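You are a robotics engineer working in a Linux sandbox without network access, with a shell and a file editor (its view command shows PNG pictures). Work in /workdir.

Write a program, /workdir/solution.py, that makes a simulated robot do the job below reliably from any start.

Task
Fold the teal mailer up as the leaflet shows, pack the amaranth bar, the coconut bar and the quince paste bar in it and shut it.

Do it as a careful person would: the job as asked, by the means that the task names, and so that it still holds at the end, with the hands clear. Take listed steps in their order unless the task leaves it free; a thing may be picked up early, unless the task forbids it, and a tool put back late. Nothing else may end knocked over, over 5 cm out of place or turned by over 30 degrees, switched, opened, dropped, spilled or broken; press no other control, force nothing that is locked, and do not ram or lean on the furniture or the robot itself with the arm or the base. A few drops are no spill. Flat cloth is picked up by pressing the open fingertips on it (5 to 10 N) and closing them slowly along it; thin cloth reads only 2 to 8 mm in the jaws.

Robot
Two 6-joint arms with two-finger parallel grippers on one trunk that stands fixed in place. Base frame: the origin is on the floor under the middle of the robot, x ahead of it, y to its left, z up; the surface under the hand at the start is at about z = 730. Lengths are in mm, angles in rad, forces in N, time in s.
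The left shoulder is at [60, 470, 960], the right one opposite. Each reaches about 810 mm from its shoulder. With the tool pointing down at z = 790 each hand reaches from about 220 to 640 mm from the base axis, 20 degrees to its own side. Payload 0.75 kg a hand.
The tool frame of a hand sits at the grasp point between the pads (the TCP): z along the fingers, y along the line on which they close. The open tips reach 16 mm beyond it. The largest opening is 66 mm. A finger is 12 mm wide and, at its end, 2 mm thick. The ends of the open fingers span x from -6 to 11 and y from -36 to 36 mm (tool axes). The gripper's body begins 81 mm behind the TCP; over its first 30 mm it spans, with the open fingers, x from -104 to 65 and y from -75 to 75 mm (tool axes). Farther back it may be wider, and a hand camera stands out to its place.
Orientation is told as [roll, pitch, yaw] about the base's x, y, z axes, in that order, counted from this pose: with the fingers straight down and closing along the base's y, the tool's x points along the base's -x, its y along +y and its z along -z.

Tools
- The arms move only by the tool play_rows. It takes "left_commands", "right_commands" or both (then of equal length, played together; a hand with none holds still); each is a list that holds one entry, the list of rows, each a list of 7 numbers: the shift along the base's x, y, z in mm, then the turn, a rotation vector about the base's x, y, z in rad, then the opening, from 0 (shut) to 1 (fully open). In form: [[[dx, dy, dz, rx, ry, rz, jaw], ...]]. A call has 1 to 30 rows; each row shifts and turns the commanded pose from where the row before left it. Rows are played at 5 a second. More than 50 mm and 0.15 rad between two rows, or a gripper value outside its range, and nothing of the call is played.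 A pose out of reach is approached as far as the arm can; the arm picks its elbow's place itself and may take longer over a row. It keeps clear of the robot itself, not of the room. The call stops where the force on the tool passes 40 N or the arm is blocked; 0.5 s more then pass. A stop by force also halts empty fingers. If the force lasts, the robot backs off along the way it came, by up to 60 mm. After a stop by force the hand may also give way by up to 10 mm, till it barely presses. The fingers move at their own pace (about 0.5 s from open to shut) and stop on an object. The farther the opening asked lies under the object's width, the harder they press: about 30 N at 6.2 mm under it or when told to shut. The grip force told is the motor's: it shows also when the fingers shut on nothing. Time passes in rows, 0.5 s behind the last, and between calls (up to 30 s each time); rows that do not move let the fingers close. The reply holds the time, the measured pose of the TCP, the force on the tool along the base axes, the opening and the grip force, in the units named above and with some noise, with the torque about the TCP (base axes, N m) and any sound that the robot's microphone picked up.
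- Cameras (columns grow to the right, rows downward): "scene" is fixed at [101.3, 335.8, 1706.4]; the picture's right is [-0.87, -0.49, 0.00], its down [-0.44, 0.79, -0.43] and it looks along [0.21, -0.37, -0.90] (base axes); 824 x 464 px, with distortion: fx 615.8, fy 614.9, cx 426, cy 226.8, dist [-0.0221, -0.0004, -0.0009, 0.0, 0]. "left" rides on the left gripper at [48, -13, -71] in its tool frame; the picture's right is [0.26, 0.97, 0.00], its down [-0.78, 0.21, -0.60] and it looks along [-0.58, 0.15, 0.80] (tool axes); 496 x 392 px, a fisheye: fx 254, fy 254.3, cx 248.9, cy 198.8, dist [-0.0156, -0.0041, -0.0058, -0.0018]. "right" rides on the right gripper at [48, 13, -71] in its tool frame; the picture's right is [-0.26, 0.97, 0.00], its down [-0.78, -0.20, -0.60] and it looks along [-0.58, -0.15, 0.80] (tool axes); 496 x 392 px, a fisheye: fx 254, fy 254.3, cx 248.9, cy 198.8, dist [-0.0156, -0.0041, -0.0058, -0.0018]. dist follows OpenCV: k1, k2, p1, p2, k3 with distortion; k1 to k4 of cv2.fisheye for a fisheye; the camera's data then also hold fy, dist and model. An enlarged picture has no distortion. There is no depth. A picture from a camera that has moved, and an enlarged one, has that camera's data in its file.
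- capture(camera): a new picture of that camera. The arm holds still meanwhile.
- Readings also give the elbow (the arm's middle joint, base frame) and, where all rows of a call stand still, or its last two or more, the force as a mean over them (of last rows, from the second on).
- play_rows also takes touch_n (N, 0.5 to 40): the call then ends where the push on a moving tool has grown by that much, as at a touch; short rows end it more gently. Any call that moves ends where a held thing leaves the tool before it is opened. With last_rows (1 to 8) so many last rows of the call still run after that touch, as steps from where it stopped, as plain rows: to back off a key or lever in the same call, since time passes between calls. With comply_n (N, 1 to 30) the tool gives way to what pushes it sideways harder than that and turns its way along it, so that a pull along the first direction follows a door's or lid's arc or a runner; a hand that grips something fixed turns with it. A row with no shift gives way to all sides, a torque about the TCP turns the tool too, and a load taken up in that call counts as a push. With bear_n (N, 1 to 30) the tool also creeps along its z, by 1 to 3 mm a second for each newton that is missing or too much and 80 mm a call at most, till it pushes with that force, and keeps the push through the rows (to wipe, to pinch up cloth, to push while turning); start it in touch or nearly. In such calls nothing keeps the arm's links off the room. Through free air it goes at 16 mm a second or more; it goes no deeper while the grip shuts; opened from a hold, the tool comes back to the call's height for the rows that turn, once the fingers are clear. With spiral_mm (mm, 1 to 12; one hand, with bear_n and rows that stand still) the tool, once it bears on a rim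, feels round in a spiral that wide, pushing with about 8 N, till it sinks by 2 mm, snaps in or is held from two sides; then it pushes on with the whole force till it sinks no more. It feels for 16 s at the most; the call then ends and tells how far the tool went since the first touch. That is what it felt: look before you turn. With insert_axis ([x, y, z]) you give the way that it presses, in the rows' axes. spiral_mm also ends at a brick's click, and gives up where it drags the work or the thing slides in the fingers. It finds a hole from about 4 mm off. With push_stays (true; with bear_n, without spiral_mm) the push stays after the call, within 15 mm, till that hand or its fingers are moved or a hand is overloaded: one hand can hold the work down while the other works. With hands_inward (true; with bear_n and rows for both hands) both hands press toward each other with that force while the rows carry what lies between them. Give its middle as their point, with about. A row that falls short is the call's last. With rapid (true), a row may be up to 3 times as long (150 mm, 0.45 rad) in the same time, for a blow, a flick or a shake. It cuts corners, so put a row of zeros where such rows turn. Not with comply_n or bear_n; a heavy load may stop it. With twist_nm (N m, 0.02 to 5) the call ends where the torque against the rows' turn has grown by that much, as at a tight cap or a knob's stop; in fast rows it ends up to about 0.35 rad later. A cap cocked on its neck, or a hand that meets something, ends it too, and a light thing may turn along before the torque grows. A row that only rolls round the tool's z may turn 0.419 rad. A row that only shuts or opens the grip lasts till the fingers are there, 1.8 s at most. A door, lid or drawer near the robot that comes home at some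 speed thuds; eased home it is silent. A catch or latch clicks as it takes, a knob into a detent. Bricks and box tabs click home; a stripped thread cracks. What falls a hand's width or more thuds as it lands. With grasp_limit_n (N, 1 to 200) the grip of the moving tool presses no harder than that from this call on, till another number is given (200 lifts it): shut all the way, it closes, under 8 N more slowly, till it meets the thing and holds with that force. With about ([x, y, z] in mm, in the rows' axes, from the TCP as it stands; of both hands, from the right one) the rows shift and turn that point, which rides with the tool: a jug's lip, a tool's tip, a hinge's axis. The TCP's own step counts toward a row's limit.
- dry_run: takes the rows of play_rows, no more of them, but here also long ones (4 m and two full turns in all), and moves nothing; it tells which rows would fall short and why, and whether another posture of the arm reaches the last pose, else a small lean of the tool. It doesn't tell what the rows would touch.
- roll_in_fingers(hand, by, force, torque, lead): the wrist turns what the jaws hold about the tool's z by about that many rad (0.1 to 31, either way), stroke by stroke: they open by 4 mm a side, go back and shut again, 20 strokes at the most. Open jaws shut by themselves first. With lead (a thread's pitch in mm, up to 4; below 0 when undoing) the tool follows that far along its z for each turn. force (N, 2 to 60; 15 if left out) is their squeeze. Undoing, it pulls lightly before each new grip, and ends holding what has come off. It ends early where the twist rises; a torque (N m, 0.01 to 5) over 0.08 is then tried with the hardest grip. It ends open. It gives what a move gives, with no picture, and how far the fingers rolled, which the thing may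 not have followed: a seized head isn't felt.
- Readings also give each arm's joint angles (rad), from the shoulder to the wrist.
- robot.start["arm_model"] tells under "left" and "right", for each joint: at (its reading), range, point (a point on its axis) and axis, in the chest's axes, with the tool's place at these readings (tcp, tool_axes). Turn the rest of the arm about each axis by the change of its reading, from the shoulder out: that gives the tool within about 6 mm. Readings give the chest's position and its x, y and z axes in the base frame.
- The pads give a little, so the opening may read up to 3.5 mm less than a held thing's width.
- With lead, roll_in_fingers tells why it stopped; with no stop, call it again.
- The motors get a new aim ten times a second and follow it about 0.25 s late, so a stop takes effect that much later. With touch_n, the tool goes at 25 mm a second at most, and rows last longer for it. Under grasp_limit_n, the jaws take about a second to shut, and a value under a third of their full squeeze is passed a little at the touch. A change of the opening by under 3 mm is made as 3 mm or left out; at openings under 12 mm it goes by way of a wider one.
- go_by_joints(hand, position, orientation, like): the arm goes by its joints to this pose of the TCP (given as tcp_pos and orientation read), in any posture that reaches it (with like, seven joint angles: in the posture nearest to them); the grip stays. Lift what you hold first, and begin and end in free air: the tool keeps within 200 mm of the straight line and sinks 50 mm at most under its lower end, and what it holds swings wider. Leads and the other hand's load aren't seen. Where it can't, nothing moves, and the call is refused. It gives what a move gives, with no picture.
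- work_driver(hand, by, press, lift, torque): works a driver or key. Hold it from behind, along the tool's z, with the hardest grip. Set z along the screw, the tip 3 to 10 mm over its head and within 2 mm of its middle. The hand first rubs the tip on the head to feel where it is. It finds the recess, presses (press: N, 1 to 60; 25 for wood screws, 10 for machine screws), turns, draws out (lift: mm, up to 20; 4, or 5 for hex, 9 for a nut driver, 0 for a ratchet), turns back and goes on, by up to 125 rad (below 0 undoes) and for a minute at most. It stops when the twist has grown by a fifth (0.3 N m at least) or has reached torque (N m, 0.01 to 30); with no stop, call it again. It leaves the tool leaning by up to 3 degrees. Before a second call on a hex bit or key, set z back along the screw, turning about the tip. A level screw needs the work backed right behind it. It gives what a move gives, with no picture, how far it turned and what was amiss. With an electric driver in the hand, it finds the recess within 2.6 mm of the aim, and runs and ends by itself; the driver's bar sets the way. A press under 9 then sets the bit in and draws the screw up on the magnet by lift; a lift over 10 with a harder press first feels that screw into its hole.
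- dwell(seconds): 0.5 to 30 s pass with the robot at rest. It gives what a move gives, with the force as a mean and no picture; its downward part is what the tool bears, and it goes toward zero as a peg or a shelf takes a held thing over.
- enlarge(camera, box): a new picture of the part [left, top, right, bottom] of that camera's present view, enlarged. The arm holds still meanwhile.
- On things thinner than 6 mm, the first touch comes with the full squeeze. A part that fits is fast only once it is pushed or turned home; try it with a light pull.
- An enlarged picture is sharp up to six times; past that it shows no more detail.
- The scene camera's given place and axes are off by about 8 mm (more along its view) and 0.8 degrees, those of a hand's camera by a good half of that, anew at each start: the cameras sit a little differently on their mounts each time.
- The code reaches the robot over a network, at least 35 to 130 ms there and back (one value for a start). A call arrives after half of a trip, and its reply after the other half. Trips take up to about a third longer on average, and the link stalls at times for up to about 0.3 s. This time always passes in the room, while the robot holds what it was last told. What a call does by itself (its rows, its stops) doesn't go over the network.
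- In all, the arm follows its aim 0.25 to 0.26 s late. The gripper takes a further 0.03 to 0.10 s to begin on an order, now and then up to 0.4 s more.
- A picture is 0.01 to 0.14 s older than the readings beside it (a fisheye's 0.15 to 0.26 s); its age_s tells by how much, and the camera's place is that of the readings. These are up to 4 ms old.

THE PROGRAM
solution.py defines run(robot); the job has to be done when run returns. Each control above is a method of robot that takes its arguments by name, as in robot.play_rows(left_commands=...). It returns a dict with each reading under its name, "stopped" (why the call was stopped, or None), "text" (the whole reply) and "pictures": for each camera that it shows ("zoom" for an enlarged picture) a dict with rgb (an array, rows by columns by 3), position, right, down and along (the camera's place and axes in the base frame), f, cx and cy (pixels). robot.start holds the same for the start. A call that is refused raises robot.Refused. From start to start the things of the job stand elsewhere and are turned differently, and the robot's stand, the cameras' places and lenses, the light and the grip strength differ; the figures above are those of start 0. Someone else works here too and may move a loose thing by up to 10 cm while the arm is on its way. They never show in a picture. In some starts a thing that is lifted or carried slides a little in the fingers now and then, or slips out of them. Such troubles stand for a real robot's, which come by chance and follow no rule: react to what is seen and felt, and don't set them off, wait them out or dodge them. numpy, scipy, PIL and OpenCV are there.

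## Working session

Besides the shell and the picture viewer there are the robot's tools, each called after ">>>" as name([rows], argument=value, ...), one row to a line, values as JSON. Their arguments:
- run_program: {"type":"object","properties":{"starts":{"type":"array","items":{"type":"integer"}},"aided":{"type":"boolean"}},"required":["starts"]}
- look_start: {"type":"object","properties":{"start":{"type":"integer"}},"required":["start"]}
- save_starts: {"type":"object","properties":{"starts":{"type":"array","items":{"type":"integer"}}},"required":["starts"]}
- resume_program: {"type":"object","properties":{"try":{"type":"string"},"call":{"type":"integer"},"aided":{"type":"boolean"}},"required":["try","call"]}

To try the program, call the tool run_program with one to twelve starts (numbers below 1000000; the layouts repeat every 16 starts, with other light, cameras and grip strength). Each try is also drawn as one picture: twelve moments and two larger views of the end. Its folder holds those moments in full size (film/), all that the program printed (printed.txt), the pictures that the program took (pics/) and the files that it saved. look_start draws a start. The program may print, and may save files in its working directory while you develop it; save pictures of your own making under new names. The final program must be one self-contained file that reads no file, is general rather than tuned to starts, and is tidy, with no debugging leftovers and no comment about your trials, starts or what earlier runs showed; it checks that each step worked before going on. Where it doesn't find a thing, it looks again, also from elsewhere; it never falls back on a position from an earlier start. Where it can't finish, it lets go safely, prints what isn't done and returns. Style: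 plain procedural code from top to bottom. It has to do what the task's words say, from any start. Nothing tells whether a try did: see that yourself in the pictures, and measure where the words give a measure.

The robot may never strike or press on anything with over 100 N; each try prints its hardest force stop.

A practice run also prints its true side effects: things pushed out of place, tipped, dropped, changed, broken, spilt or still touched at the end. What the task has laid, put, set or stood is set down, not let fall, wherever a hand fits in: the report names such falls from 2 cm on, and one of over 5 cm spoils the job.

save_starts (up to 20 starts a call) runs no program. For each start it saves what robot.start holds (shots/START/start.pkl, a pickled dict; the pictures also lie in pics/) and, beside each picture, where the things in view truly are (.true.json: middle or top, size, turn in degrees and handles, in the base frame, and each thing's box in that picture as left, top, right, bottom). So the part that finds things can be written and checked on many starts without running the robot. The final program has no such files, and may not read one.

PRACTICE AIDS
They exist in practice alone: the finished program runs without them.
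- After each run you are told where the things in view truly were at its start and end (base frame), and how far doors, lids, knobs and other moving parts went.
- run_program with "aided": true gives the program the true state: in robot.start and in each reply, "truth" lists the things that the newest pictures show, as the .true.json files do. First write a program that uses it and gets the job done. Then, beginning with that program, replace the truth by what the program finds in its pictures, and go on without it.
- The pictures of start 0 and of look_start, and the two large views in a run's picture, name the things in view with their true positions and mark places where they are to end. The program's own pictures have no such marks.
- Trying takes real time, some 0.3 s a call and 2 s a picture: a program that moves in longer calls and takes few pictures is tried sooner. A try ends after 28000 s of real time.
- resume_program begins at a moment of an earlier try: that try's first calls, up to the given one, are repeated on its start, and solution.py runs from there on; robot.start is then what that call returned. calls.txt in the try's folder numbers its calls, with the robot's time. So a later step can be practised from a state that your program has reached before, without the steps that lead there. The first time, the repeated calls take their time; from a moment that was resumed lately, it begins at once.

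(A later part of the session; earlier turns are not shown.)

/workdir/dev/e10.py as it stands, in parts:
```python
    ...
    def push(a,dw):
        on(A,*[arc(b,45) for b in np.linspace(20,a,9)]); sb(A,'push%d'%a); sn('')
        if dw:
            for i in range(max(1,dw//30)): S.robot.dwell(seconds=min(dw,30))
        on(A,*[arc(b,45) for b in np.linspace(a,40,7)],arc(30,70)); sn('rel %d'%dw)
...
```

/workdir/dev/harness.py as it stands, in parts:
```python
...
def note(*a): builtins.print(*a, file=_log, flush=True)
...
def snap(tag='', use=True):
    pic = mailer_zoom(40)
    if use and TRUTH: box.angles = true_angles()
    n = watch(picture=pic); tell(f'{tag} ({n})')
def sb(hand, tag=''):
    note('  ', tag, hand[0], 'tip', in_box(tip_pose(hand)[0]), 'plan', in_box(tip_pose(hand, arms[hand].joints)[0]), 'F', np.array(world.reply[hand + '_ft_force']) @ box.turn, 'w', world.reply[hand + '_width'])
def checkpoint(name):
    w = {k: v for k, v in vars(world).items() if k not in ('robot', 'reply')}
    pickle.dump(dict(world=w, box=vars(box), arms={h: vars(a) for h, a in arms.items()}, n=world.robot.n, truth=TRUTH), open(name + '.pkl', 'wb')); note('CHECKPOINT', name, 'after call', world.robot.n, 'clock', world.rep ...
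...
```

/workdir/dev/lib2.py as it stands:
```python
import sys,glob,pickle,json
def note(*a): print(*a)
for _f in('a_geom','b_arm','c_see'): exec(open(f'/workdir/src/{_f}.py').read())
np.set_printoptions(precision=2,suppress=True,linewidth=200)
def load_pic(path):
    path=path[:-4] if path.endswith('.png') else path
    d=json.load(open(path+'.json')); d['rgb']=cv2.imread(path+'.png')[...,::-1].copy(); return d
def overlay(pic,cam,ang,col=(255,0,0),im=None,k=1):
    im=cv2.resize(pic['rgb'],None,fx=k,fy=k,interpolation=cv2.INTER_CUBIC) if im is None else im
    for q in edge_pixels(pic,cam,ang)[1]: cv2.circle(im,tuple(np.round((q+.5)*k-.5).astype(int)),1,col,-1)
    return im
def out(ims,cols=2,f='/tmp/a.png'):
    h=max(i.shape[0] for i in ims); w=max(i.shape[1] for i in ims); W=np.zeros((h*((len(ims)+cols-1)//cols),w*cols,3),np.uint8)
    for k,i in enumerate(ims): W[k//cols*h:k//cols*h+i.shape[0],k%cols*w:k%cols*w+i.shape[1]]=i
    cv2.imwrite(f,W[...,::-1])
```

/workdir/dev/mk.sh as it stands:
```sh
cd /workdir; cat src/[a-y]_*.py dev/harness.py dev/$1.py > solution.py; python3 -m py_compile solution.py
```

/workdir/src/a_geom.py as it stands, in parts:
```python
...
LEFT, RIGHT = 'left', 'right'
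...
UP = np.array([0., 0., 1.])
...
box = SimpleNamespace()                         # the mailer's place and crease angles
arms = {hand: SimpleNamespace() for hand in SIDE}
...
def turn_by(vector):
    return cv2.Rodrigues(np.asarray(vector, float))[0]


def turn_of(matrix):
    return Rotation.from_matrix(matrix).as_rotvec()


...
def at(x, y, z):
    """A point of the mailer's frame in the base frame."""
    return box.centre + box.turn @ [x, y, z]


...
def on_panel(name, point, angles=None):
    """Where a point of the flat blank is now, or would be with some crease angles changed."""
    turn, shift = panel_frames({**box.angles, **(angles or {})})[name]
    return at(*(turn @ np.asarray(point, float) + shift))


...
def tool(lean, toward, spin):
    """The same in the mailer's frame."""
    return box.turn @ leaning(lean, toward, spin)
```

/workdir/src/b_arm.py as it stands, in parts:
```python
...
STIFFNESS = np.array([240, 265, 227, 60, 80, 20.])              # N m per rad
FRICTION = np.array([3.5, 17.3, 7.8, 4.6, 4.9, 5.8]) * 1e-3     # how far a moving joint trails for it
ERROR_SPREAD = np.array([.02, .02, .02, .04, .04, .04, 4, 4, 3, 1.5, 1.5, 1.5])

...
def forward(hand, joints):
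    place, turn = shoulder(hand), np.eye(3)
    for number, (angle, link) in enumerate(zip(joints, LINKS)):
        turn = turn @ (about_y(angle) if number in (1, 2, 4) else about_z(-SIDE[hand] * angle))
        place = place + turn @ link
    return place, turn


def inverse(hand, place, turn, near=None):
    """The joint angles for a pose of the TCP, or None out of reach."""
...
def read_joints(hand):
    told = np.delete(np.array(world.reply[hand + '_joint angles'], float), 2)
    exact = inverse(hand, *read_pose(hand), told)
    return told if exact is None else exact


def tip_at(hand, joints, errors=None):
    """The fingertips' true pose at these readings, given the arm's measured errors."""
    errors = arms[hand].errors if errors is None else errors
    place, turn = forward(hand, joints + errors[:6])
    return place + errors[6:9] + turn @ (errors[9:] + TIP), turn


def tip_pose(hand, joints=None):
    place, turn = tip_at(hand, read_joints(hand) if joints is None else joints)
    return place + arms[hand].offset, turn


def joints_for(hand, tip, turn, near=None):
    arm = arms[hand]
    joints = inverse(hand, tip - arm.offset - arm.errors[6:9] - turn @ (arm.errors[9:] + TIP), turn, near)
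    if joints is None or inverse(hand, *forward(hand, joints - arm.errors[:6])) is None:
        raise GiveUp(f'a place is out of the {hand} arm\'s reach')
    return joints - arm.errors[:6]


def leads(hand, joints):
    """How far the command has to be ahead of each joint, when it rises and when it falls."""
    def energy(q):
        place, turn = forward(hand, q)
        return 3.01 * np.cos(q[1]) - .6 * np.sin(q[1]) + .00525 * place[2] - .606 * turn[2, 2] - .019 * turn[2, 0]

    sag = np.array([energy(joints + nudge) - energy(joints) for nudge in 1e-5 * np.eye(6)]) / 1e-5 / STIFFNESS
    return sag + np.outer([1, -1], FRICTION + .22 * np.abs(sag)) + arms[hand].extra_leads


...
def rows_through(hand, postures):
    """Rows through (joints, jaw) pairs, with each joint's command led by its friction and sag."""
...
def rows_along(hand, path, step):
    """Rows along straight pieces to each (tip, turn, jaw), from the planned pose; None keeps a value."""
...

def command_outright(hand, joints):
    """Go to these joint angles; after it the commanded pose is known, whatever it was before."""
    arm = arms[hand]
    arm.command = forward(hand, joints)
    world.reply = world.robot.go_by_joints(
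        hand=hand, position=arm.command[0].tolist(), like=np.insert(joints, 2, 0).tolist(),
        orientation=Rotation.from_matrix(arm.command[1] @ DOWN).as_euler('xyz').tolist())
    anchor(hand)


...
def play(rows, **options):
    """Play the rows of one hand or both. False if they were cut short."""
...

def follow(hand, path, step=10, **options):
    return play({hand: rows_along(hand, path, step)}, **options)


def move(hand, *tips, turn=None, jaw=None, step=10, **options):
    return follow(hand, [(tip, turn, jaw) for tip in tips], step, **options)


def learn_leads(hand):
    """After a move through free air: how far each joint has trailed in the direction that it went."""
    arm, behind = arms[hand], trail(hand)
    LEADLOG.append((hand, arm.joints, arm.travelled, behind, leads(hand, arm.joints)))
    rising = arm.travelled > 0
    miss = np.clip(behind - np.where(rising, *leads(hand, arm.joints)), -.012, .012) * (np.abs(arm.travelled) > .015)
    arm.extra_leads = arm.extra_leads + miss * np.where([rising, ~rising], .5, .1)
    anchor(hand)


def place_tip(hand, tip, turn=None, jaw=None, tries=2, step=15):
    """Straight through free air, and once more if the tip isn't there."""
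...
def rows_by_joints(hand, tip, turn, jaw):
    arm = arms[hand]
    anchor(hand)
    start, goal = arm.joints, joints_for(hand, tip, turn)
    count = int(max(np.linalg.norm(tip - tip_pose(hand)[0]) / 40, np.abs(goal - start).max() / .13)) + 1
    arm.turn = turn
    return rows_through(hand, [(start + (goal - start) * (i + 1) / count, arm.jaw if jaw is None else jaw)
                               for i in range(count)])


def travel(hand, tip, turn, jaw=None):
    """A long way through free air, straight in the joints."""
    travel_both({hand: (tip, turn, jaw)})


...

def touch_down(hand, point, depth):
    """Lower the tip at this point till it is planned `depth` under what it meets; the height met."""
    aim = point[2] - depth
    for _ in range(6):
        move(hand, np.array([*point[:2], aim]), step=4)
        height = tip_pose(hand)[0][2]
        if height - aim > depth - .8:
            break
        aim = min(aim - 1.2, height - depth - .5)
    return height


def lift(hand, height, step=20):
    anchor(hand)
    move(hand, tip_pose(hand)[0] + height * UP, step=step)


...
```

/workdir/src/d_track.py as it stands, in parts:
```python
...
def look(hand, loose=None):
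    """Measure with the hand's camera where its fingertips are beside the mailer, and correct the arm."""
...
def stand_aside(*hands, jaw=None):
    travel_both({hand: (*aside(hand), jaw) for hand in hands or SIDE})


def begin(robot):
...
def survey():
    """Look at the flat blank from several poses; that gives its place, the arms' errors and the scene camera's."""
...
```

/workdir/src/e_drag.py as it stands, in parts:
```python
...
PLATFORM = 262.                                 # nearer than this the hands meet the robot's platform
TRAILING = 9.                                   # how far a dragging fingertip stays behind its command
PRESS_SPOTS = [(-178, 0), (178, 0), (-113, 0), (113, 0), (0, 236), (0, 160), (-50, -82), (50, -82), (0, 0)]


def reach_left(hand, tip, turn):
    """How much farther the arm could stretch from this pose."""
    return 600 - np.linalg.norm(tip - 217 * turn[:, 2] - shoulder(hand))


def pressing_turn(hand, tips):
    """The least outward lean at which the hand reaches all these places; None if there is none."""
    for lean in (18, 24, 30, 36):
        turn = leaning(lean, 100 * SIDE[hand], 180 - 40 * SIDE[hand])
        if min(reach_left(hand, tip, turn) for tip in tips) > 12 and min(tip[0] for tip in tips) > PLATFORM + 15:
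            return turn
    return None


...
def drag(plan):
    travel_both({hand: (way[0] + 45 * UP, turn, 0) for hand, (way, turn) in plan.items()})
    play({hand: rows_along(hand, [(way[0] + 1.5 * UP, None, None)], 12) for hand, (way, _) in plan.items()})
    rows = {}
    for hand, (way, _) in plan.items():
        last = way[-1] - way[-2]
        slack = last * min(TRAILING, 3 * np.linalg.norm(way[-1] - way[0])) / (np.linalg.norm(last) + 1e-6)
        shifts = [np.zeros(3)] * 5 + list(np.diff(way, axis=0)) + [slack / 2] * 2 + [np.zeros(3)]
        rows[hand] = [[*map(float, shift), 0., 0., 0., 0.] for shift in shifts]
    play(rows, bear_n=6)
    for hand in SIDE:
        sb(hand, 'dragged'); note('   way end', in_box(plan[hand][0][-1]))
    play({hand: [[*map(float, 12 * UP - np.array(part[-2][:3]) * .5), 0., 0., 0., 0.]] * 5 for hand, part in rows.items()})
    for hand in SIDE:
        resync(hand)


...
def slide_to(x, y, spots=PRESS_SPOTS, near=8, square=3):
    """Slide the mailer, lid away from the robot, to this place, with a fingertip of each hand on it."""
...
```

>>> run_program(starts=[6,15,22,31], aided=true)

```text
start 6: the program ran to its end; ended at 71 s after 48 calls; force stops 0; side effects: gift box lid is still touched; picture: runs/020_start6/film.png
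truly, at the start (base frame, mm): teal mailer middle [335.0, -59.0, 731.0], turned -71.0 degrees; amaranth bar middle [461.0, 186.0, 738.0], turned 88.0 degrees; teal mailer inside top [339.0, -57.0, 733.0], turned -71.0 degrees; coconut bar middle [308.0, 216.0, 738.0], turned -100.0 degrees; quince paste bar middle [589.0, 168.0, 738.0], turned 136.0 degrees; teal mailer right outer wall middle [372.0, -166.0, 731.0], turned to -0.0 degrees (shut 90.0, open 0.0); teal mailer front wall middle [259.0, -85.0, 731.0], turned to 0.0 degrees (shut 90.0, open 0.0); teal mailer right front ear middle [294.0, -181.0, 731.0], turned to -0.0 degrees (shut 90.0, open 0.0); teal mailer right wall top middle [383.0, -197.0, 731.0], turned to -0.0 degrees (shut 90.0, open 0.0); teal mailer back wall middle [412.0, -32.0, 731.0], turned to -0.0 degrees (shut 90.0, open 0.0); teal mailer right back ear middle [444.0, -130.0, 731.0], turned to 0.0 degrees (shut 90.0, open 0.0); teal mailer right inner wall middle [393.0, -227.0, 731.0], turned to -0.0 degrees (shut 90.0, open 0.0); teal mailer left outer wall middle [299.0, 48.0, 731.0], turned to -0.0 degrees (shut 90.0, open 0.0); teal mailer left front ear middle [227.0, 12.0, 731.0], turned to -0.0 degrees (shut 90.0, open 0.0); teal mailer left back ear middle [377.0, 64.0, 731.0], turned to 0.0 degrees (shut 90.0, open 0.0); teal mailer lid middle [487.0, -6.0, 731.0], turned to -0.0 degrees (shut 90.0, open 0.0)
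truly, at the end (base frame, mm): teal mailer middle [305.0, -73.0, 732.0], turned -89.0 degrees; amaranth bar middle [461.0, 186.0, 738.0], turned 88.0 degrees; teal mailer inside top [309.0, -73.0, 733.0], turned -89.0 degrees; coconut bar middle [308.0, 216.0, 738.0], turned -100.0 degrees; quince paste bar middle [589.0, 168.0, 738.0], turned 136.0 degrees; teal mailer lid middle [465.0, -71.0, 731.0], turned to 0.0 degrees (shut 90.0, open 0.0); teal mailer back wall middle [386.0, -72.0, 731.0], turned to -0.0 degrees (shut 90.0, open 0.0); teal mailer left lid wing middle [464.0, 23.0, 732.0], turned to 0.0 degrees (shut 90.0, open 0.0); teal mailer tuck flap middle [541.0, -70.0, 731.0], turned to 0.0 degrees (shut 90.0, open 0.0); teal mailer right lid wing middle [467.0, -164.0, 731.0], turned to 0.0 degrees (shut 90.0, open 0.0); teal mailer left back ear middle [383.0, 31.0, 732.0], turned to 0.0 degrees (shut 90.0, open 0.0); teal mailer right back ear middle [386.0, -174.0, 732.0], turned to 0.0 degrees (shut 90.0, open 0.0); teal mailer left outer wall middle [303.0, 40.0, 732.0], turned to 0.0 degrees (shut 90.0, open 0.0); teal mailer right outer wall middle [306.0, -186.0, 732.0], turned to 0.0 degrees (shut 90.0, open 0.0); teal mailer left wall top middle [303.0, 73.0, 732.0], turned to -0.0 degrees (shut 90.0, open 0.0); mailer leaflet middle [775.0, -22.0, 863.0], turned -92.0 degrees
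truly, parts that move: teal mailer right outer wall turns from 90 (shut) to 0 (open) degrees: -0 at the start, -0 to -0 on the way, 0 at the end; teal mailer front wall turns from 90 (shut) to 0 (open) degrees: 0 at the start, 0 to 0 on the way, 0 at the end; teal mailer right front ear turns from 90 (shut) to 0 (open) degrees: -0 at the start, -0 to -0 on the way, 0 at the end; teal mailer right wall top turns from 90 (shut) to 0 (open) degrees: -0 at the start, -0.1 to -0 on the way, -0 at the end; teal mailer back wall turns from 90 (shut) to 0 (open) degrees: -0 at the start, -0 to -0 on the way, -0 at the end; teal mailer right back ear turns from 90 (shut) to 0 (open) degrees: 0 at the start, 0 to 0 on the way, 0 at the end; teal mailer right inner wall turns from 90 (shut) to 0 (open) degrees: -0 at the start, -0 to 0.1 on the way, 0 at the end; teal mailer left outer wall turns from 90 (shut) to 0 (open) degrees: -0 at the start, -0 to -0 on the way, 0 at the end

start 15: the program ran to its end; ended at 71 s after 48 calls; force stops 0; side effects: gift box lid is still touched; picture: runs/020_start15/film.png
truly, at the start (base frame, mm): teal mailer middle [295.0, -44.0, 731.0], turned -120.0 degrees; amaranth bar middle [446.0, 205.0, 738.0], turned -85.0 degrees; teal mailer inside top [299.0, -46.0, 733.0], turned -120.0 degrees; coconut bar middle [249.0, 225.0, 738.0], turned -98.0 degrees; quince paste bar middle [563.0, 185.0, 738.0], turned 134.0 degrees; teal mailer front wall middle [225.0, -5.0, 731.0], turned to 0.0 degrees (shut 90.0, open 0.0); teal mailer back wall middle [366.0, -85.0, 731.0], turned to -0.0 degrees (shut 90.0, open 0.0); teal mailer left outer wall middle [351.0, 54.0, 731.0], turned to -0.0 degrees (shut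 90.0, open 0.0); teal mailer left inner wall middle [383.0, 110.0, 731.0], turned to -0.0 degrees (shut 90.0, open 0.0); teal mailer left front ear middle [277.0, 84.0, 731.0], turned to -0.0 degrees (shut 90.0, open 0.0); teal mailer right outer wall middle [239.0, -143.0, 731.0], turned to -0.0 degrees (shut 90.0, open 0.0); teal mailer left back ear middle [415.0, 5.0, 731.0], turned to 0.0 degrees (shut 90.0, open 0.0); teal mailer right front ear middle [175.0, -94.0, 731.0], turned to -0.0 degrees (shut 90.0, open 0.0); teal mailer left wall top middle [368.0, 82.0, 731.0], turned to -0.0 degrees (shut 90.0, open 0.0); teal mailer right back ear middle [314.0, -173.0, 731.0], turned to 0.0 degrees (shut 90.0, open 0.0); teal mailer right wall top middle [223.0, -171.0, 731.0], turned to -0.0 degrees (shut 90.0, open 0.0)
truly, at the end (base frame, mm): teal mailer middle [299.0, -77.0, 732.0], turned -91.0 degrees; amaranth bar middle [446.0, 205.0, 738.0], turned -85.0 degrees; teal mailer inside top [303.0, -77.0, 733.0], turned -91.0 degrees; coconut bar middle [249.0, 225.0, 738.0], turned -98.0 degrees; quince paste bar middle [563.0, 185.0, 738.0], turned 134.0 degrees; teal mailer lid middle [460.0, -81.0, 731.0], turned to 0.0 degrees (shut 90.0, open 0.0); teal mailer back wall middle [381.0, -79.0, 732.0], turned to -0.0 degrees (shut 90.0, open 0.0); teal mailer tuck flap middle [535.0, -83.0, 732.0], turned to 1.1 degrees (shut 90.0, open 0.0); teal mailer left lid wing middle [462.0, 12.0, 732.0], turned to 0.0 degrees (shut 90.0, open 0.0); teal mailer right lid wing middle [458.0, -174.0, 732.0], turned to 0.0 degrees (shut 90.0, open 0.0); teal mailer left back ear middle [382.0, 23.0, 732.0], turned to 0.0 degrees (shut 90.0, open 0.0); teal mailer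 right back ear middle [376.0, -181.0, 732.0], turned to 0.0 degrees (shut 90.0, open 0.0); teal mailer left outer wall middle [302.0, 36.0, 732.0], turned to 0.0 degrees (shut 90.0, open 0.0); mailer leaflet middle [734.0, -11.0, 863.0], turned -89.0 degrees; teal mailer right outer wall middle [296.0, -190.0, 732.0], turned to 0.0 degrees (shut 90.0, open 0.0); teal mailer left wall top middle [303.0, 69.0, 732.0], turned to -0.1 degrees (shut 90.0, open 0.0)
truly, parts that move: teal mailer front wall turns from 90 (shut) to 0 (open) degrees: 0 at the start, 0 to 0 on the way, 0 at the end; teal mailer back wall turns from 90 (shut) to 0 (open) degrees: -0 at the start, -0 to -0 on the way, -0 at the end; teal mailer left outer wall turns from 90 (shut) to 0 (open) degrees: -0 at the start, -0 to -0 on the way, 0 at the end; teal mailer left inner wall turns from 90 (shut) to 0 (open) degrees: -0 at the start, -0 to 0.1 on the way, 0 at the end; teal mailer left front ear turns from 90 (shut) to 0 (open) degrees: -0 at the start, -0 to -0 on the way, 0 at the end; teal mailer right outer wall turns from 90 (shut) to 0 (open) degrees: -0 at the start, -0 to -0 on the way, 0 at the end; teal mailer left back ear turns from 90 (shut) to 0 (open) degrees: 0 at the start, 0 to 0 on the way, 0 at the end; teal mailer right front ear turns from 90 (shut) to 0 (open) degrees: -0 at the start, -0 to -0 on the way, -0 at the end

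start 22: the program ran to its end; ended at 68 s after 48 calls; force stops 0; side effects: gift box lid is still touched; picture: runs/020_start22/film.png
truly, at the start (base frame, mm): teal mailer middle [335.0, -59.0, 731.0], turned -71.0 degrees; amaranth bar middle [461.0, 186.0, 738.0], turned 88.0 degrees; teal mailer inside top [339.0, -57.0, 733.0], turned -71.0 degrees; coconut bar middle [308.0, 216.0, 738.0], turned -100.0 degrees; quince paste bar middle [589.0, 168.0, 738.0], turned 136.0 degrees; teal mailer front wall middle [259.0, -85.0, 731.0], turned to 0.0 degrees (shut 90.0, open 0.0); teal mailer back wall middle [412.0, -32.0, 731.0], turned to -0.0 degrees (shut 90.0, open 0.0); teal mailer right outer wall middle [372.0, -166.0, 731.0], turned to -0.0 degrees (shut 90.0, open 0.0); teal mailer right front ear middle [294.0, -181.0, 731.0], turned to -0.0 degrees (shut 90.0, open 0.0); teal mailer right back ear middle [444.0, -130.0, 731.0], turned to 0.0 degrees (shut 90.0, open 0.0); teal mailer right wall top middle [383.0, -197.0, 731.0], turned to -0.0 degrees (shut 90.0, open 0.0); teal mailer left outer wall middle [299.0, 48.0, 731.0], turned to -0.0 degrees (shut 90.0, open 0.0); teal mailer left front ear middle [227.0, 12.0, 731.0], turned to -0.0 degrees (shut 90.0, open 0.0); teal mailer left back ear middle [377.0, 64.0, 731.0], turned to 0.0 degrees (shut 90.0, open 0.0); teal mailer right inner wall middle [393.0, -227.0, 731.0], turned to -0.0 degrees (shut 90.0, open 0.0); teal mailer lid middle [487.0, -6.0, 731.0], turned to -0.0 degrees (shut 90.0, open 0.0)
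truly, at the end (base frame, mm): teal mailer middle [304.0, -73.0, 732.0], turned -90.0 degrees; amaranth bar middle [461.0, 186.0, 738.0], turned 88.0 degrees; teal mailer inside top [308.0, -73.0, 733.0], turned -90.0 degrees; coconut bar middle [308.0, 216.0, 738.0], turned -100.0 degrees; quince paste bar middle [589.0, 168.0, 738.0], turned 136.0 degrees; teal mailer lid middle [464.0, -73.0, 731.0], turned to 0.0 degrees (shut 90.0, open 0.0); teal mailer back wall middle [385.0, -73.0, 731.0], turned to -0.0 degrees (shut 90.0, open 0.0); teal mailer tuck flap middle [540.0, -72.0, 731.0], turned to 0.0 degrees (shut 90.0, open 0.0); teal mailer left lid wing middle [464.0, 21.0, 732.0], turned to 0.0 degrees (shut 90.0, open 0.0); teal mailer right lid wing middle [465.0, -166.0, 732.0], turned to 0.0 degrees (shut 90.0, open 0.0); teal mailer left back ear middle [383.0, 29.0, 732.0], turned to 0.0 degrees (shut 90.0, open 0.0); teal mailer right back ear middle [384.0, -175.0, 732.0], turned to 0.0 degrees (shut 90.0, open 0.0); teal mailer left outer wall middle [303.0, 40.0, 732.0], turned to 0.0 degrees (shut 90.0, open 0.0); teal mailer right outer wall middle [304.0, -186.0, 732.0], turned to 0.0 degrees (shut 90.0, open 0.0); teal mailer left wall top middle [303.0, 72.0, 732.0], turned to -0.0 degrees (shut 90.0, open 0.0); mailer leaflet middle [775.0, -22.0, 863.0], turned -92.0 degrees
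truly, parts that move: teal mailer front wall turns from 90 (shut) to 0 (open) degrees: 0 at the start, 0 to 0 on the way, 0 at the end; teal mailer back wall turns from 90 (shut) to 0 (open) degrees: -0 at the start, -0 to -0 on the way, -0 at the end; teal mailer right outer wall turns from 90 (shut) to 0 (open) degrees: -0 at the start, -0 to -0 on the way, 0 at the end; teal mailer right front ear turns from 90 (shut) to 0 (open) degrees: -0 at the start, -0 to -0 on the way, 0 at the end; teal mailer right back ear turns from 90 (shut) to 0 (open) degrees: 0 at the start, 0 to 0 on the way, 0 at the end; teal mailer right wall top turns from 90 (shut) to 0 (open) degrees: -0 at the start, -0.1 to -0 on the way, -0 at the end; teal mailer left outer wall turns from 90 (shut) to 0 (open) degrees: -0 at the start, -0 to -0 on the way, 0 at the end; teal mailer left front ear turns from 90 (shut) to 0 (open) degrees: -0 at the start, -0 to -0 on the way, 0 at the end

start 31: the program ran to its end; ended at 69 s after 48 calls; force stops 0; side effects: gift box lid is still touched; picture: runs/020_start31/film.png
truly, at the start (base frame, mm): teal mailer middle [295.0, -45.0, 731.0], turned -120.0 degrees; amaranth bar middle [446.0, 204.0, 738.0], turned -85.0 degrees; teal mailer inside top [299.0, -47.0, 733.0], turned -120.0 degrees; coconut bar middle [249.0, 225.0, 738.0], turned -98.0 degrees; quince paste bar middle [563.0, 185.0, 738.0], turned 134.0 degrees; teal mailer back wall middle [366.0, -85.0, 731.0], turned to -0.0 degrees (shut 90.0, open 0.0); teal mailer right back ear middle [314.0, -173.0, 731.0], turned to 0.0 degrees (shut 90.0, open 0.0); teal mailer lid middle [435.0, -124.0, 731.0], turned to -0.0 degrees (shut 90.0,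 open 0.0); teal mailer left back ear middle [415.0, 5.0, 731.0], turned to 0.0 degrees (shut 90.0, open 0.0); teal mailer right outer wall middle [239.0, -143.0, 731.0], turned to -0.0 degrees (shut 90.0, open 0.0); teal mailer right lid wing middle [389.0, -205.0, 731.0], turned to 0.0 degrees (shut 90.0, open 0.0); teal mailer left lid wing middle [481.0, -43.0, 731.0], turned to 0.0 degrees (shut 90.0, open 0.0); teal mailer left outer wall middle [351.0, 54.0, 731.0], turned to -0.0 degrees (shut 90.0, open 0.0); teal mailer right wall top middle [223.0, -171.0, 731.0], turned to -0.0 degrees (shut 90.0, open 0.0); teal mailer front wall middle [225.0, -5.0, 731.0], turned to 0.0 degrees (shut 90.0, open 0.0); teal mailer tuck flap middle [500.0, -162.0, 731.0], turned to -0.0 degrees (shut 90.0, open 0.0)
truly, at the end (base frame, mm): teal mailer middle [298.0, -73.0, 732.0], turned -93.0 degrees; amaranth bar middle [446.0, 204.0, 738.0], turned -85.0 degrees; teal mailer inside top [302.0, -73.0, 733.0], turned -93.0 degrees; coconut bar middle [249.0, 225.0, 738.0], turned -98.0 degrees; quince paste bar middle [563.0, 185.0, 738.0], turned 134.0 degrees; teal mailer lid middle [458.0, -81.0, 731.0], turned to 0.0 degrees (shut 90.0, open 0.0); teal mailer back wall middle [379.0, -77.0, 732.0], turned to -0.0 degrees (shut 90.0, open 0.0); teal mailer tuck flap middle [534.0, -84.0, 732.0], turned to 0.9 degrees (shut 90.0, open 0.0); teal mailer left lid wing middle [463.0, 13.0, 732.0], turned to 0.0 degrees (shut 90.0, open 0.0); teal mailer right lid wing middle [454.0, -174.0, 732.0], turned to 0.0 degrees (shut 90.0, open 0.0); teal mailer left back ear middle [382.0, 25.0, 732.0], turned to 0.0 degrees (shut 90.0, open 0.0); teal mailer right back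 ear middle [373.0, -179.0, 732.0], turned to 0.0 degrees (shut 90.0, open 0.0); teal mailer left outer wall middle [303.0, 40.0, 732.0], turned to 0.0 degrees (shut 90.0, open 0.0); mailer leaflet middle [729.0, -12.0, 863.0], turned -90.0 degrees; teal mailer right outer wall middle [293.0, -186.0, 732.0], turned to 0.0 degrees (shut 90.0, open 0.0); teal mailer left wall top middle [305.0, 72.0, 732.0], turned to -0.0 degrees (shut 90.0, open 0.0)
truly, parts that move: teal mailer back wall turns from 90 (shut) to 0 (open) degrees: -0 at the start, -0 to -0 on the way, -0 at the end; teal mailer right back ear turns from 90 (shut) to 0 (open) degrees: 0 at the start, 0 to 0 on the way, 0 at the end; teal mailer lid turns from 90 (shut) to 0 (open) degrees: -0 at the start, -0 to -0 on the way, 0 at the end; teal mailer left back ear turns from 90 (shut) to 0 (open) degrees: 0 at the start, 0 to 0 on the way, 0 at the end; teal mailer right outer wall turns from 90 (shut) to 0 (open) degrees: -0 at the start, -0 to -0 on the way, 0 at the end; teal mailer right lid wing turns from 90 (shut) to 0 (open) degrees: 0 at the start, 0 to 0 on the way, 0 at the end; teal mailer left lid wing turns from 90 (shut) to 0 (open) degrees: 0 at the start, 0 to 0 on the way, 0 at the end; teal mailer left outer wall turns from 90 (shut) to 0 (open) degrees: -0 at the start, -0 to -0 on the way, 0 at the end
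```

```bash
cd /workdir; for d in runs/020*; do echo $d; grep -v survey $d/log.txt | tail -n +4 | cut -c1-220; done
```

```text
runs/020_start15
   dragged l tip [-125.4  -59.5    1.7] plan [-178.     0.     1.5] F [-1.1  7.2  7.6] w 0.0
   way end [-132.   -67.1    0. ]
   dragged r tip [-111.1  230.5    2.4] plan [  0.  236.    1.5] F [10.3 -2.9  5.5] w 0.0
   way end [-97.5 226.5   0. ]
[24 t=40] aimed 1 1 | est [305. -75.] -90.0  | true [293.0, -76.0] -96.0 0 
[26 t=40] dragged | est [294.  -76.1] -96.8  | true [293.0, -76.0] -96.0 0 
   dragged l tip [-179.1  -12.5    1.8] plan [-178.    -0.     1.5] F [2.1 8.6 8.1] w 0.0
   way end [-179.1  -10.4    0. ]
   dragged r tip [-41.7 254.9   2.5] plan [ -0.  236.    1.5] F [ 7.5 -8.6  5.7] w 0.0
   way end [-30.4 245.1   0. ]
[32 t=49] aimed 1 1 | est [305. -75.] -90.0  | true [302.0, -77.0] -90.0 0 
[34 t=49] dragged | est [302.1 -77.2] -90.6  | true [302.0, -77.0] -90.0 0 
CHECKPOINT c1 after call 34 clock 49.2
   hold l tip [  3.3 151.6   1.6] plan [ -0.  150.   -3.5] F [-4.9 -3.5  3.3] w 0.0
look right 48 [0.8 0.8 1.1] moved [-0.7 -2.1  0.7] offset [0. 0. 0.]
   table r tip [  7.8 276.   -0.9] plan [ 10.  274.9  -5. ] F [ 0.2 -0.4  5. ] w 0.0
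   in r tip [ 13.5 265.5  -0.5] plan [ 10.  260.9  -3.9] F [-4.2 13.4 -1.6] w 0.0
   up r tip [ 10.1 235.7  38.5] plan [ 10.  238.4  40.6] F [-3.4  8.2 -1.8] w 0.0
[46 t=70] carried (241) | est [299.9 -77.4] -92.1  | true [299.0, -77.0] -91.0 0 
[48 t=71] released (247) | est [300.  -77.4] -92.1  | true [299.0, -77.0] -91.0 0 
CHECKPOINT c2 after call 48 clock 71.1
runs/020_start22
   dragged l tip [-158.1   24.1    2.7] plan [-178.     0.     1.5] F [-6.8 -2.6  5.3] w 0.0
   way end [-166.3   20.3    0. ]
   dragged r tip [170.7 -84.2   2.8] plan [178.    0.    1.5] F [ 3.7  8.6 12.2] w 0.0
   way end [170.7 -94.5   0. ]
[24 t=38] aimed 1 1 | est [305. -75.] -90.0  | true [309.0, -72.0] -87.0 0 
[26 t=38] dragged | est [313.2 -73.5] -86.8  | true [309.0, -72.0] -87.0 0 
   dragged l tip [-168.7    5.6    2.6] plan [-178.     0.     1.5] F [-6.6 -4.9  4.9] w 0.0
   way end [-176.7    1.6    0. ]
   dragged r tip [179.2 -12.3   2.5] plan [178.    0.    1.5] F [1.9 8.2 9. ] w 0.0
   way end [178.7 -18.2   0. ]
[32 t=46] aimed 1 1 | est [305. -75.] -90.0  | true [303.0, -72.0] -90.0 0 
[34 t=46] dragged | est [307.  -73.8] -89.7  | true [303.0, -72.0] -90.0 0 
CHECKPOINT c1 after call 34 clock 46.5
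   hold l tip [  2.1 153.5   1.8] plan [ -0.  150.   -3.5] F [-6.  -3.8  4.6] w 0.0
look right 43 [0.7 0.4 0.7] moved [ 0.5 -2.5  0.8] offset [0. 0. 0.]
CUT None []
CUT None []
CUT None []
   table r tip [  9.8 277.5  16.6] plan [  9.8 277.5  16.6] F [-2.1  4.6  0.4] w 0.0
   in r tip [  4.3 263.1  23.3] plan [ 10.  260.9  13.6] F [-5.8 10.9 -2.7] w 0.0
   up r tip [  4.3 240.6  50.5] plan [ 10.  238.5  40.6] F [-5.4  9.8 -2.2] w 0.0
[46 t=66] carried (269) | est [307.8 -75.3] -89.9  | true [304.0, -73.0] -90.0 0 
[48 t=68] released (274) | est [307.8 -75.5] -89.9  | true [304.0, -73.0] -90.0 0 
CHECKPOINT c2 after call 48 clock 67.8
runs/020_start31
   dragged l tip [-124.9  -57.2    2.1] plan [-178.    -0.     1.5] F [-2.4  7.2  8.5] w 0.0
   way end [-132.2  -66.     0. ]
   dragged r tip [-111.8  231.6    1.9] plan [ -0.  236.    1.5] F [11.1 -2.7  5.9] w 0.0
   way end [-98.4 227.7   0. ]
[24 t=39] aimed 1 1 | est [305. -75.] -90.0  | true [292.0, -76.0] -97.0 0 
[26 t=39] dragged | est [291.2 -76. ] -97.4  | true [292.0, -76.0] -97.0 0 
   dragged l tip [-182.1   -7.9    2. ] plan [-178.    -0.     1.5] F [0.1 8.5 9.2] w 0.0
   way end [-179.3   -9.6    0. ]
   dragged r tip [-38.7 251.    1.7] plan [ -0.  236.    1.5] F [ 8.2 -7.6  5.9] w 0.0
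   way end [-33.4 247.5   0. ]
[32 t=48] aimed 1 1 | est [305. -75.] -90.0  | true [300.0, -74.0] -92.0 0 
[34 t=48] dragged | est [298.8 -74.3] -92.3  | true [300.0, -74.0] -92.0 0 
CHECKPOINT c1 after call 34 clock 47.9
   hold l tip [  1.3 151.3   1.2] plan [  0.  150.   -3.5] F [-5.2 -5.4  4.2] w 0.0
look right 39 [1.  0.9 1.4] moved [1.1 0.1 0.9] offset [0. 0. 0.]
   table r tip [  8.9 276.2  -0.9] plan [ 10.  274.9  -5. ] F [ 2.4 -6.2  6.5] w 0.0
   in r tip [ 13.4 267.7  -0.6] plan [ 10.  260.9  -3.9] F [-4.4 12.6 -3.2] w 0.0
   up r tip [ 10.3 237.3  36.6] plan [ 10.  238.4  40.6] F [-4.8  6.2 -3.5] w 0.0
[46 t=67] carried (255) | est [297.2 -73.1] -93.4  | true [298.0, -73.0] -93.0 0 
[48 t=69] released (264) | est [297.2 -73.1] -93.4  | true [298.0, -73.0] -93.0 0 
CHECKPOINT c2 after call 48 clock 68.9
runs/020_start6
   dragged l tip [-156.    25.6    2.9] plan [-178.    -0.     1.5] F [-7.1 -3.   7.5] w 0.0
   way end [-165.8   20.3    0. ]
   dragged r tip [174.9 -92.3   1.9] plan [178.    0.    1.5] F [ 1.9  8.4 11.9] w 0.0
   way end [171.4 -94.    0. ]
[24 t=40] aimed 1 1 | est [305. -75.] -90.0  | true [310.0, -73.0] -87.0 0 
[26 t=40] dragged | est [313.1 -75.1] -86.8  | true [310.0, -73.0] -87.0 0 
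   dragged l tip [-174.1    5.6    2.6] plan [-178.     0.     1.5] F [-4.1 -5.1  5.8] w 0.0
   way end [-178.3    1.8    0. ]
   dragged r tip [177.1 -10.8   2.1] plan [178.    0.    1.5] F [3.3 8.1 8.9] w 0.0
   way end [177.1 -18.    0. ]
[32 t=49] aimed 1 1 | est [305. -75.] -90.0  | true [304.0, -72.0] -89.0 0 
[34 t=49] dragged | est [307.6 -73.5] -89.5  | true [304.0, -72.0] -89.0 0 
CHECKPOINT c1 after call 34 clock 48.7
   hold l tip [  2.3 150.9   2. ] plan [ -0.  150.   -3.5] F [0.5 0.5 5.4] w 0.0
look right 39 [1.  1.  1.4] moved [ 0.8 -1.9  0.2] offset [0. 0. 0.]
CUT None []
CUT None []
CUT None []
   table r tip [  9.2 276.9  16.4] plan [  9.2 276.9  16.4] F [-2.4  6.4  0.1] w 0.0
   in r tip [  4.6 264.8  23.3] plan [ 10.  260.9  13.4] F [-4.8 11.6 -2.9] w 0.0
   up r tip [  5.2 242.7  52.3] plan [ 10.  238.5  40.6] F [-4.4 10.  -2.7] w 0.0
[46 t=69] carried (291) | est [308.3 -74.3] -89.6  | true [305.0, -73.0] -89.0 0 
[48 t=71] released (294) | est [308.4 -74.4] -89.6  | true [305.0, -73.0] -89.0 0 
CHECKPOINT c2 after call 48 clock 71.1
```

```bash
cd /workdir; ls runs/020_start6; sed -n 36,46p runs/020_start6/calls.txt | cut -c1-400; python3 - <<'E'
exec(open('/workdir/dev/lib2.py').read())
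np.set_printoptions(precision=3,suppress=True,linewidth=200)
for r in ('020_start6','020_start15'):
    L=pickle.load(open(f'runs/{r}/lead.pkl','rb'))
    for h,q,tr,b,le in L[-7:]:
        print(h[0],q,((b-np.where(tr>0,*le))*1e3*(abs(tr)>.015)).round(0))
d=pickle.load(open('shots/6/start.pkl','rb'))
print([j['range'] for j in d['arm_model']['right']['joints']] if 'joints' in d['arm_model']['right'] else d['arm_model']['right'])
E
```

```text
c1.pkl
c2.pkl
calls.txt
film
film.png
lead.pkl
log.txt
pics
printed.txt
rec.pkl
solution.py
36 54.9 s play_rows
37 56.1 s play_rows
38 57.6 s play_rows
39 60.4 s play_rows
40 60.8 s capture
41 62.0 s play_rows
42 63.0 s play_rows
43 64.7 s play_rows
44 66.4 s play_rows
45 69.2 s play_rows
46 69.4 s enlarge
r [ 0.532  0.252  2.311  0.618  0.451 -0.657] [ 1.  4. -6.  2.  0.  1.]
r [ 0.462 -0.058  1.917  0.032  1.299  0.489] [ 5.  5. -3. -3.  0.  1.]
l [0.924 1.026 0.871 0.054 0.781 1.416] [-0.  5. -5.  0.  0.  2.]
l [0.924 1.091 0.865 0.06  0.724 1.408] [  0.  -1.   0.   0. -10.  -0.]
r [0.478 1.21  0.512 0.527 1.221 0.367] [-0. -3. 11. -2. -1.  3.]
r [0.48  1.231 0.528 0.544 1.171 0.333] [0. 0. 0. 0. 0. 0.]
r [0.48  1.233 0.539 0.544 1.153 0.332] [0. 0. 0. 0. 0. 0.]
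r [ 0.583  0.898  1.071  0.293  0.95  -0.274] [-1. -4.  0.  5.  4.  0.]
r [ 0.472 -0.065  1.927  0.016  1.257  0.448] [-1.  2.  3.  3.  2. -1.]
l [0.897 1.028 0.86  0.161 0.794 1.392] [-0.  3. -5. -3. -1.  2.]
l [0.897 1.092 0.855 0.167 0.737 1.384] [ 0.  0.  0. -0. -7.  0.]
r [0.482 1.108 0.718 0.532 1.086 0.281] [-0.  2. -5. -0.  1. -2.]
r [0.482 1.192 0.683 0.537 1.048 0.261] [ 0.  8. -9. -0. 13. 12.]
r [0.482 1.192 0.683 0.537 1.048 0.261] [-0. -0.  0. -0. -0.  0.]
{'at': [0.9163, 0.3475, 0.0, 1.23203, 0.00017, 1.57516, 0.91473], 'range': [[-3.05433, 3.05433], [-1.81514, 1.22173], [0.0, 0.0], [0.03491, 3.10669], [-3.05433, 3.05433], [-1.8326, 2.19911], [-3.05433, 3.05433]], 'point': [[60.0, -470.0, -48.0], [60.0, -470.0, 0.0], [60.0, -470.0, 0.0], [156.3, -344.5, 261.8], [278.0, -185.8, 260.0], [338.9, -106.5, 259.1], [338.0, -107.6, 154.4]], 'axis': [[0.0, 0.0, 1.0], [-0.7934, 0.6087, 0.0], [0.0, 0.0, 0.0], [-0.7934, 0.6087, 0.0], [0.6087, 0.7934, -0.0088], [-0.7934, 0.6087, 0.0002], [-0.0082, -0.0103, -0.9999]], 'slides': [False, False, False, False, False, False, False], 'tcp': [337.3, -108.6, 59.4], 'tool_axes': [[-1.0, -0.0007, 0.0074], [-0.0008, 0.9999, -0.0103], [-0.0074, -0.0103, -0.9999]]}
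```

```bash
cd /workdir; python3 - <<'E'
s=open('src/b_arm.py').read()
a=s.index('def leads(hand, joints):'); b=s.index('def command_outright')
s=s[:a]+'''def giving(joints, work):
    """How far the soft joints give under the load whose work (N m) at a posture is `work`."""
    return np.array([work(joints + nudge) - work(joints) for nudge in 1e-5 * np.eye(6)]) / 1e-5 / STIFFNESS


def leads(hand, joints):
    """How far the command has to be ahead of each joint, when it rises and when it falls."""
    def weight(q):
        place, turn = forward(hand, q)
        return 3.01 * np.cos(q[1]) - .6 * np.sin(q[1]) + .00525 * place[2] - .606 * turn[2, 2] - .019 * turn[2, 0]

    sag = giving(joints, weight)
    return sag + np.outer([1, -1], FRICTION + .22 * np.abs(sag)) + arms[hand].extra_leads


def trail(hand):
    """How far the commanded joints are ahead of the read ones."""
    joints = read_joints(hand)
    commanded = inverse(hand, *arms[hand].command, joints)
    return leads(hand, joints).mean(0) if commanded is None else commanded - joints


def anchor(hand):
    """Plan on from where the arm has really got to, without load."""
    arm = arms[hand]
    arm.joints = arm.aim = read_joints(hand)
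    arm.travelled, arm.push = np.zeros(6), np.zeros(3)
    rising, falling = leads(hand, arm.joints)
    arm.slack = np.clip((trail(hand) - falling) / (rising - falling), 0, 1)


def row_to(hand, joints, jaw, push):
    """The rows to one posture: each joint's command is led by its friction, its sag and the push."""
    arm = arms[hand]
    aim = joints + (giving(joints, lambda q: tip_at(hand, q)[0] @ push / 1000) if push.any() else 0)
    change = aim - arm.aim
    moves = np.abs(change) > .0012
    arm.slack = np.where(moves, change > 0, arm.slack)
    arm.travelled = np.where(moves, change + arm.travelled * (change * arm.travelled > 0), arm.travelled)
    rising, falling = leads(hand, joints)
    place, turn = forward(hand, aim + falling + arm.slack * (rising - falling))
    shift, twist = place - arm.command[0], turn_of(turn @ arm.command[1].T)
    count = int(max(np.linalg.norm(shift) / 48, np.linalg.norm(twist) / .145)) + 1
    arm.command, arm.aim = (place, turn), np.where(moves, aim, arm.aim)
    arm.joints, arm.jaw, arm.push = joints, jaw, push
    return [[*map(float, shift / count), *map(float, twist / count), float(jaw)]] * count


def rows_to(hand, tip=None, turn=None, jaw=None, push=None, step=10):
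    """Rows straight from the planned pose to a new one; what isn't given is kept."""
    arm, rows = arms[hand], []
    (old_tip, old_turn), old_jaw, old_push = tip_pose(hand, arm.joints), arm.jaw, arm.push
    arm.turn = arm.turn if turn is None else turn
    shift = np.zeros(3) if tip is None else tip - old_tip
    twist = turn_of(arm.turn @ old_turn.T)
    opening = 0 if jaw is None else jaw - old_jaw
    load = np.zeros(3) if push is None else push - old_push
    count = int(max(np.linalg.norm(shift) / step, 130 * np.linalg.norm(twist) / step, np.linalg.norm(load) / 4.1)) + 1
    for part in np.arange(1, count + 1) / count:
        joints = joints_for(hand, old_tip + shift * part, turn_by(twist * part) @ old_turn, arm.joints)
        rows += row_to(hand, joints, np.clip(old_jaw + opening * part, 0, 1), old_push + load * part)
    return rows


'''+s[b:]
a=s.index('def follow(hand'); b=s.index('def learn_leads')
s=s[:a]+'''def move(hand, *tips, **how):
    return play({hand: [row for tip in tips or [None] for row in rows_to(hand, tip, **how)]})


'''+s[b:]
s=s.replace('''    return rows_through(hand, [(start + (goal - start) * (i + 1) / count, arm.jaw if jaw is None else jaw)
                               for i in range(count)])''','''    return [row for i in range(count)
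            for row in row_to(hand, start + (goal - start) * (i + 1) / count, arm.jaw if jaw is None else jaw, arm.push)]''')
a=s.index('def touch_down'); b=s.index('def lift(')
s=s[:a]+'''def touch_down(hand, point, force):
    """Lower the tip onto a level face at this point and press; the height at which it stands."""
    play({hand: rows_to(hand, point, step=6) + rows_to(hand, push=-force * UP)})
    return tip_pose(hand)[0][2]


'''+s[b:]
s=s.replace('''    if joints is None or inverse(hand, *forward(hand, joints - arm.errors[:6])) is None:
''','''    if joints is None or joints[1] - arm.errors[1] > SHOULDER_STOP or joints[2] - arm.errors[2] < ELBOW_STRAIGHT:
''')
s=s.replace("ERROR_SPREAD =","SHOULDER_STOP, ELBOW_STRAIGHT = 1.215, .3\nERROR_SPREAD =",1)
open('src/b_arm.py','w').write(s)
s=open('src/e_drag.py').read()
a=s.index('def reach_left'); b=s.index('def pressing_turn')
s=s[:a]+'''def in_easy_reach(hand, tip, turn):
    try:
        return joints_for(hand, tip, turn)[1] < SHOULDER_STOP - .05
    except GiveUp:
        return False


'''+s[b:]
s=s.replace("if min(reach_left(hand, tip, turn) for tip in tips) > 12 and min(tip[0] for tip in tips) > PLATFORM + 15:","if all(tip[0] > PLATFORM + 15 and in_easy_reach(hand, tip, turn) for tip in tips[[0, len(tips) // 2, -1]]):")
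s=s.replace("rows_along(hand, [(way[0] + 1.5 * UP, None, None)], 12)","rows_to(hand, way[0] + 1.5 * UP, step=12)")
s=s.replace("(0, 236), (0, 160), (-50, -82)","(-100, 80), (100, 80), (0, 236), (0, 160), (-50, -82)")
open('src/e_drag.py','w').write(s)
E
cat > dev/f2.py <<'E'

def hold(hand, spot, turn, force=12):
    travel(hand, at(*spot, 45), turn, 0)
    place_tip(hand, at(*spot, 10), tries=1)
    touch_down(hand, at(*spot, 1.5), force); sb(hand, 'hold')
def carry(hand, name, edge, out, turn, half, top=60, N=8):
    edge, out = np.array([*edge, 0.]), np.array([*out, 0.]); inward = -box.turn @ out
    travel(hand, at(*(edge + (half + 8) * out + 45 * UP)), turn, 0); look(hand)
    place_tip(hand, at(*(edge + (half + 6) * out + 6 * UP)))
    z = touch_down(hand, at(*(edge + (half + 6) * out - 1.5 * UP)), 4) - box.centre[2]; sb(hand, 'table')
    arms[hand].offset = arms[hand].offset - (z + 1.5) * UP
    move(hand, at(*(edge + half * out - 1.5 * UP)), push=N * inward - 3 * UP, step=4); sb(hand, 'in')
    rows = []
    for a in np.arange(6, top + 1, 6):
        rows += rows_to(hand, on_panel(name, edge - 1.5 * UP, {name: a}) - inward * half, push=inward * np.interp(a, [20, 50], [N, 2]))
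    play({hand: rows}); sb(hand, 'up'); snap('carried')
    move(hand, on_panel(name, edge + 25 * out, {name: top}) + box.turn @ out * half, push=0 * UP); snap('released')
def body(robot):
    import os; note(os.getcwd())
    begin(robot); survey(); slide_to(287, -60); checkpoint('c1')
    stand_aside(RIGHT)
    hold(LEFT, (20, 155), tool(32, 215, -60))
    carry(RIGHT, 'tuck', (25, 262.9), (0, 1), tool(30, 0, -90), 5)
    checkpoint('c2')
E
sh dev/mk.sh f2
```

```text
(no output)
```

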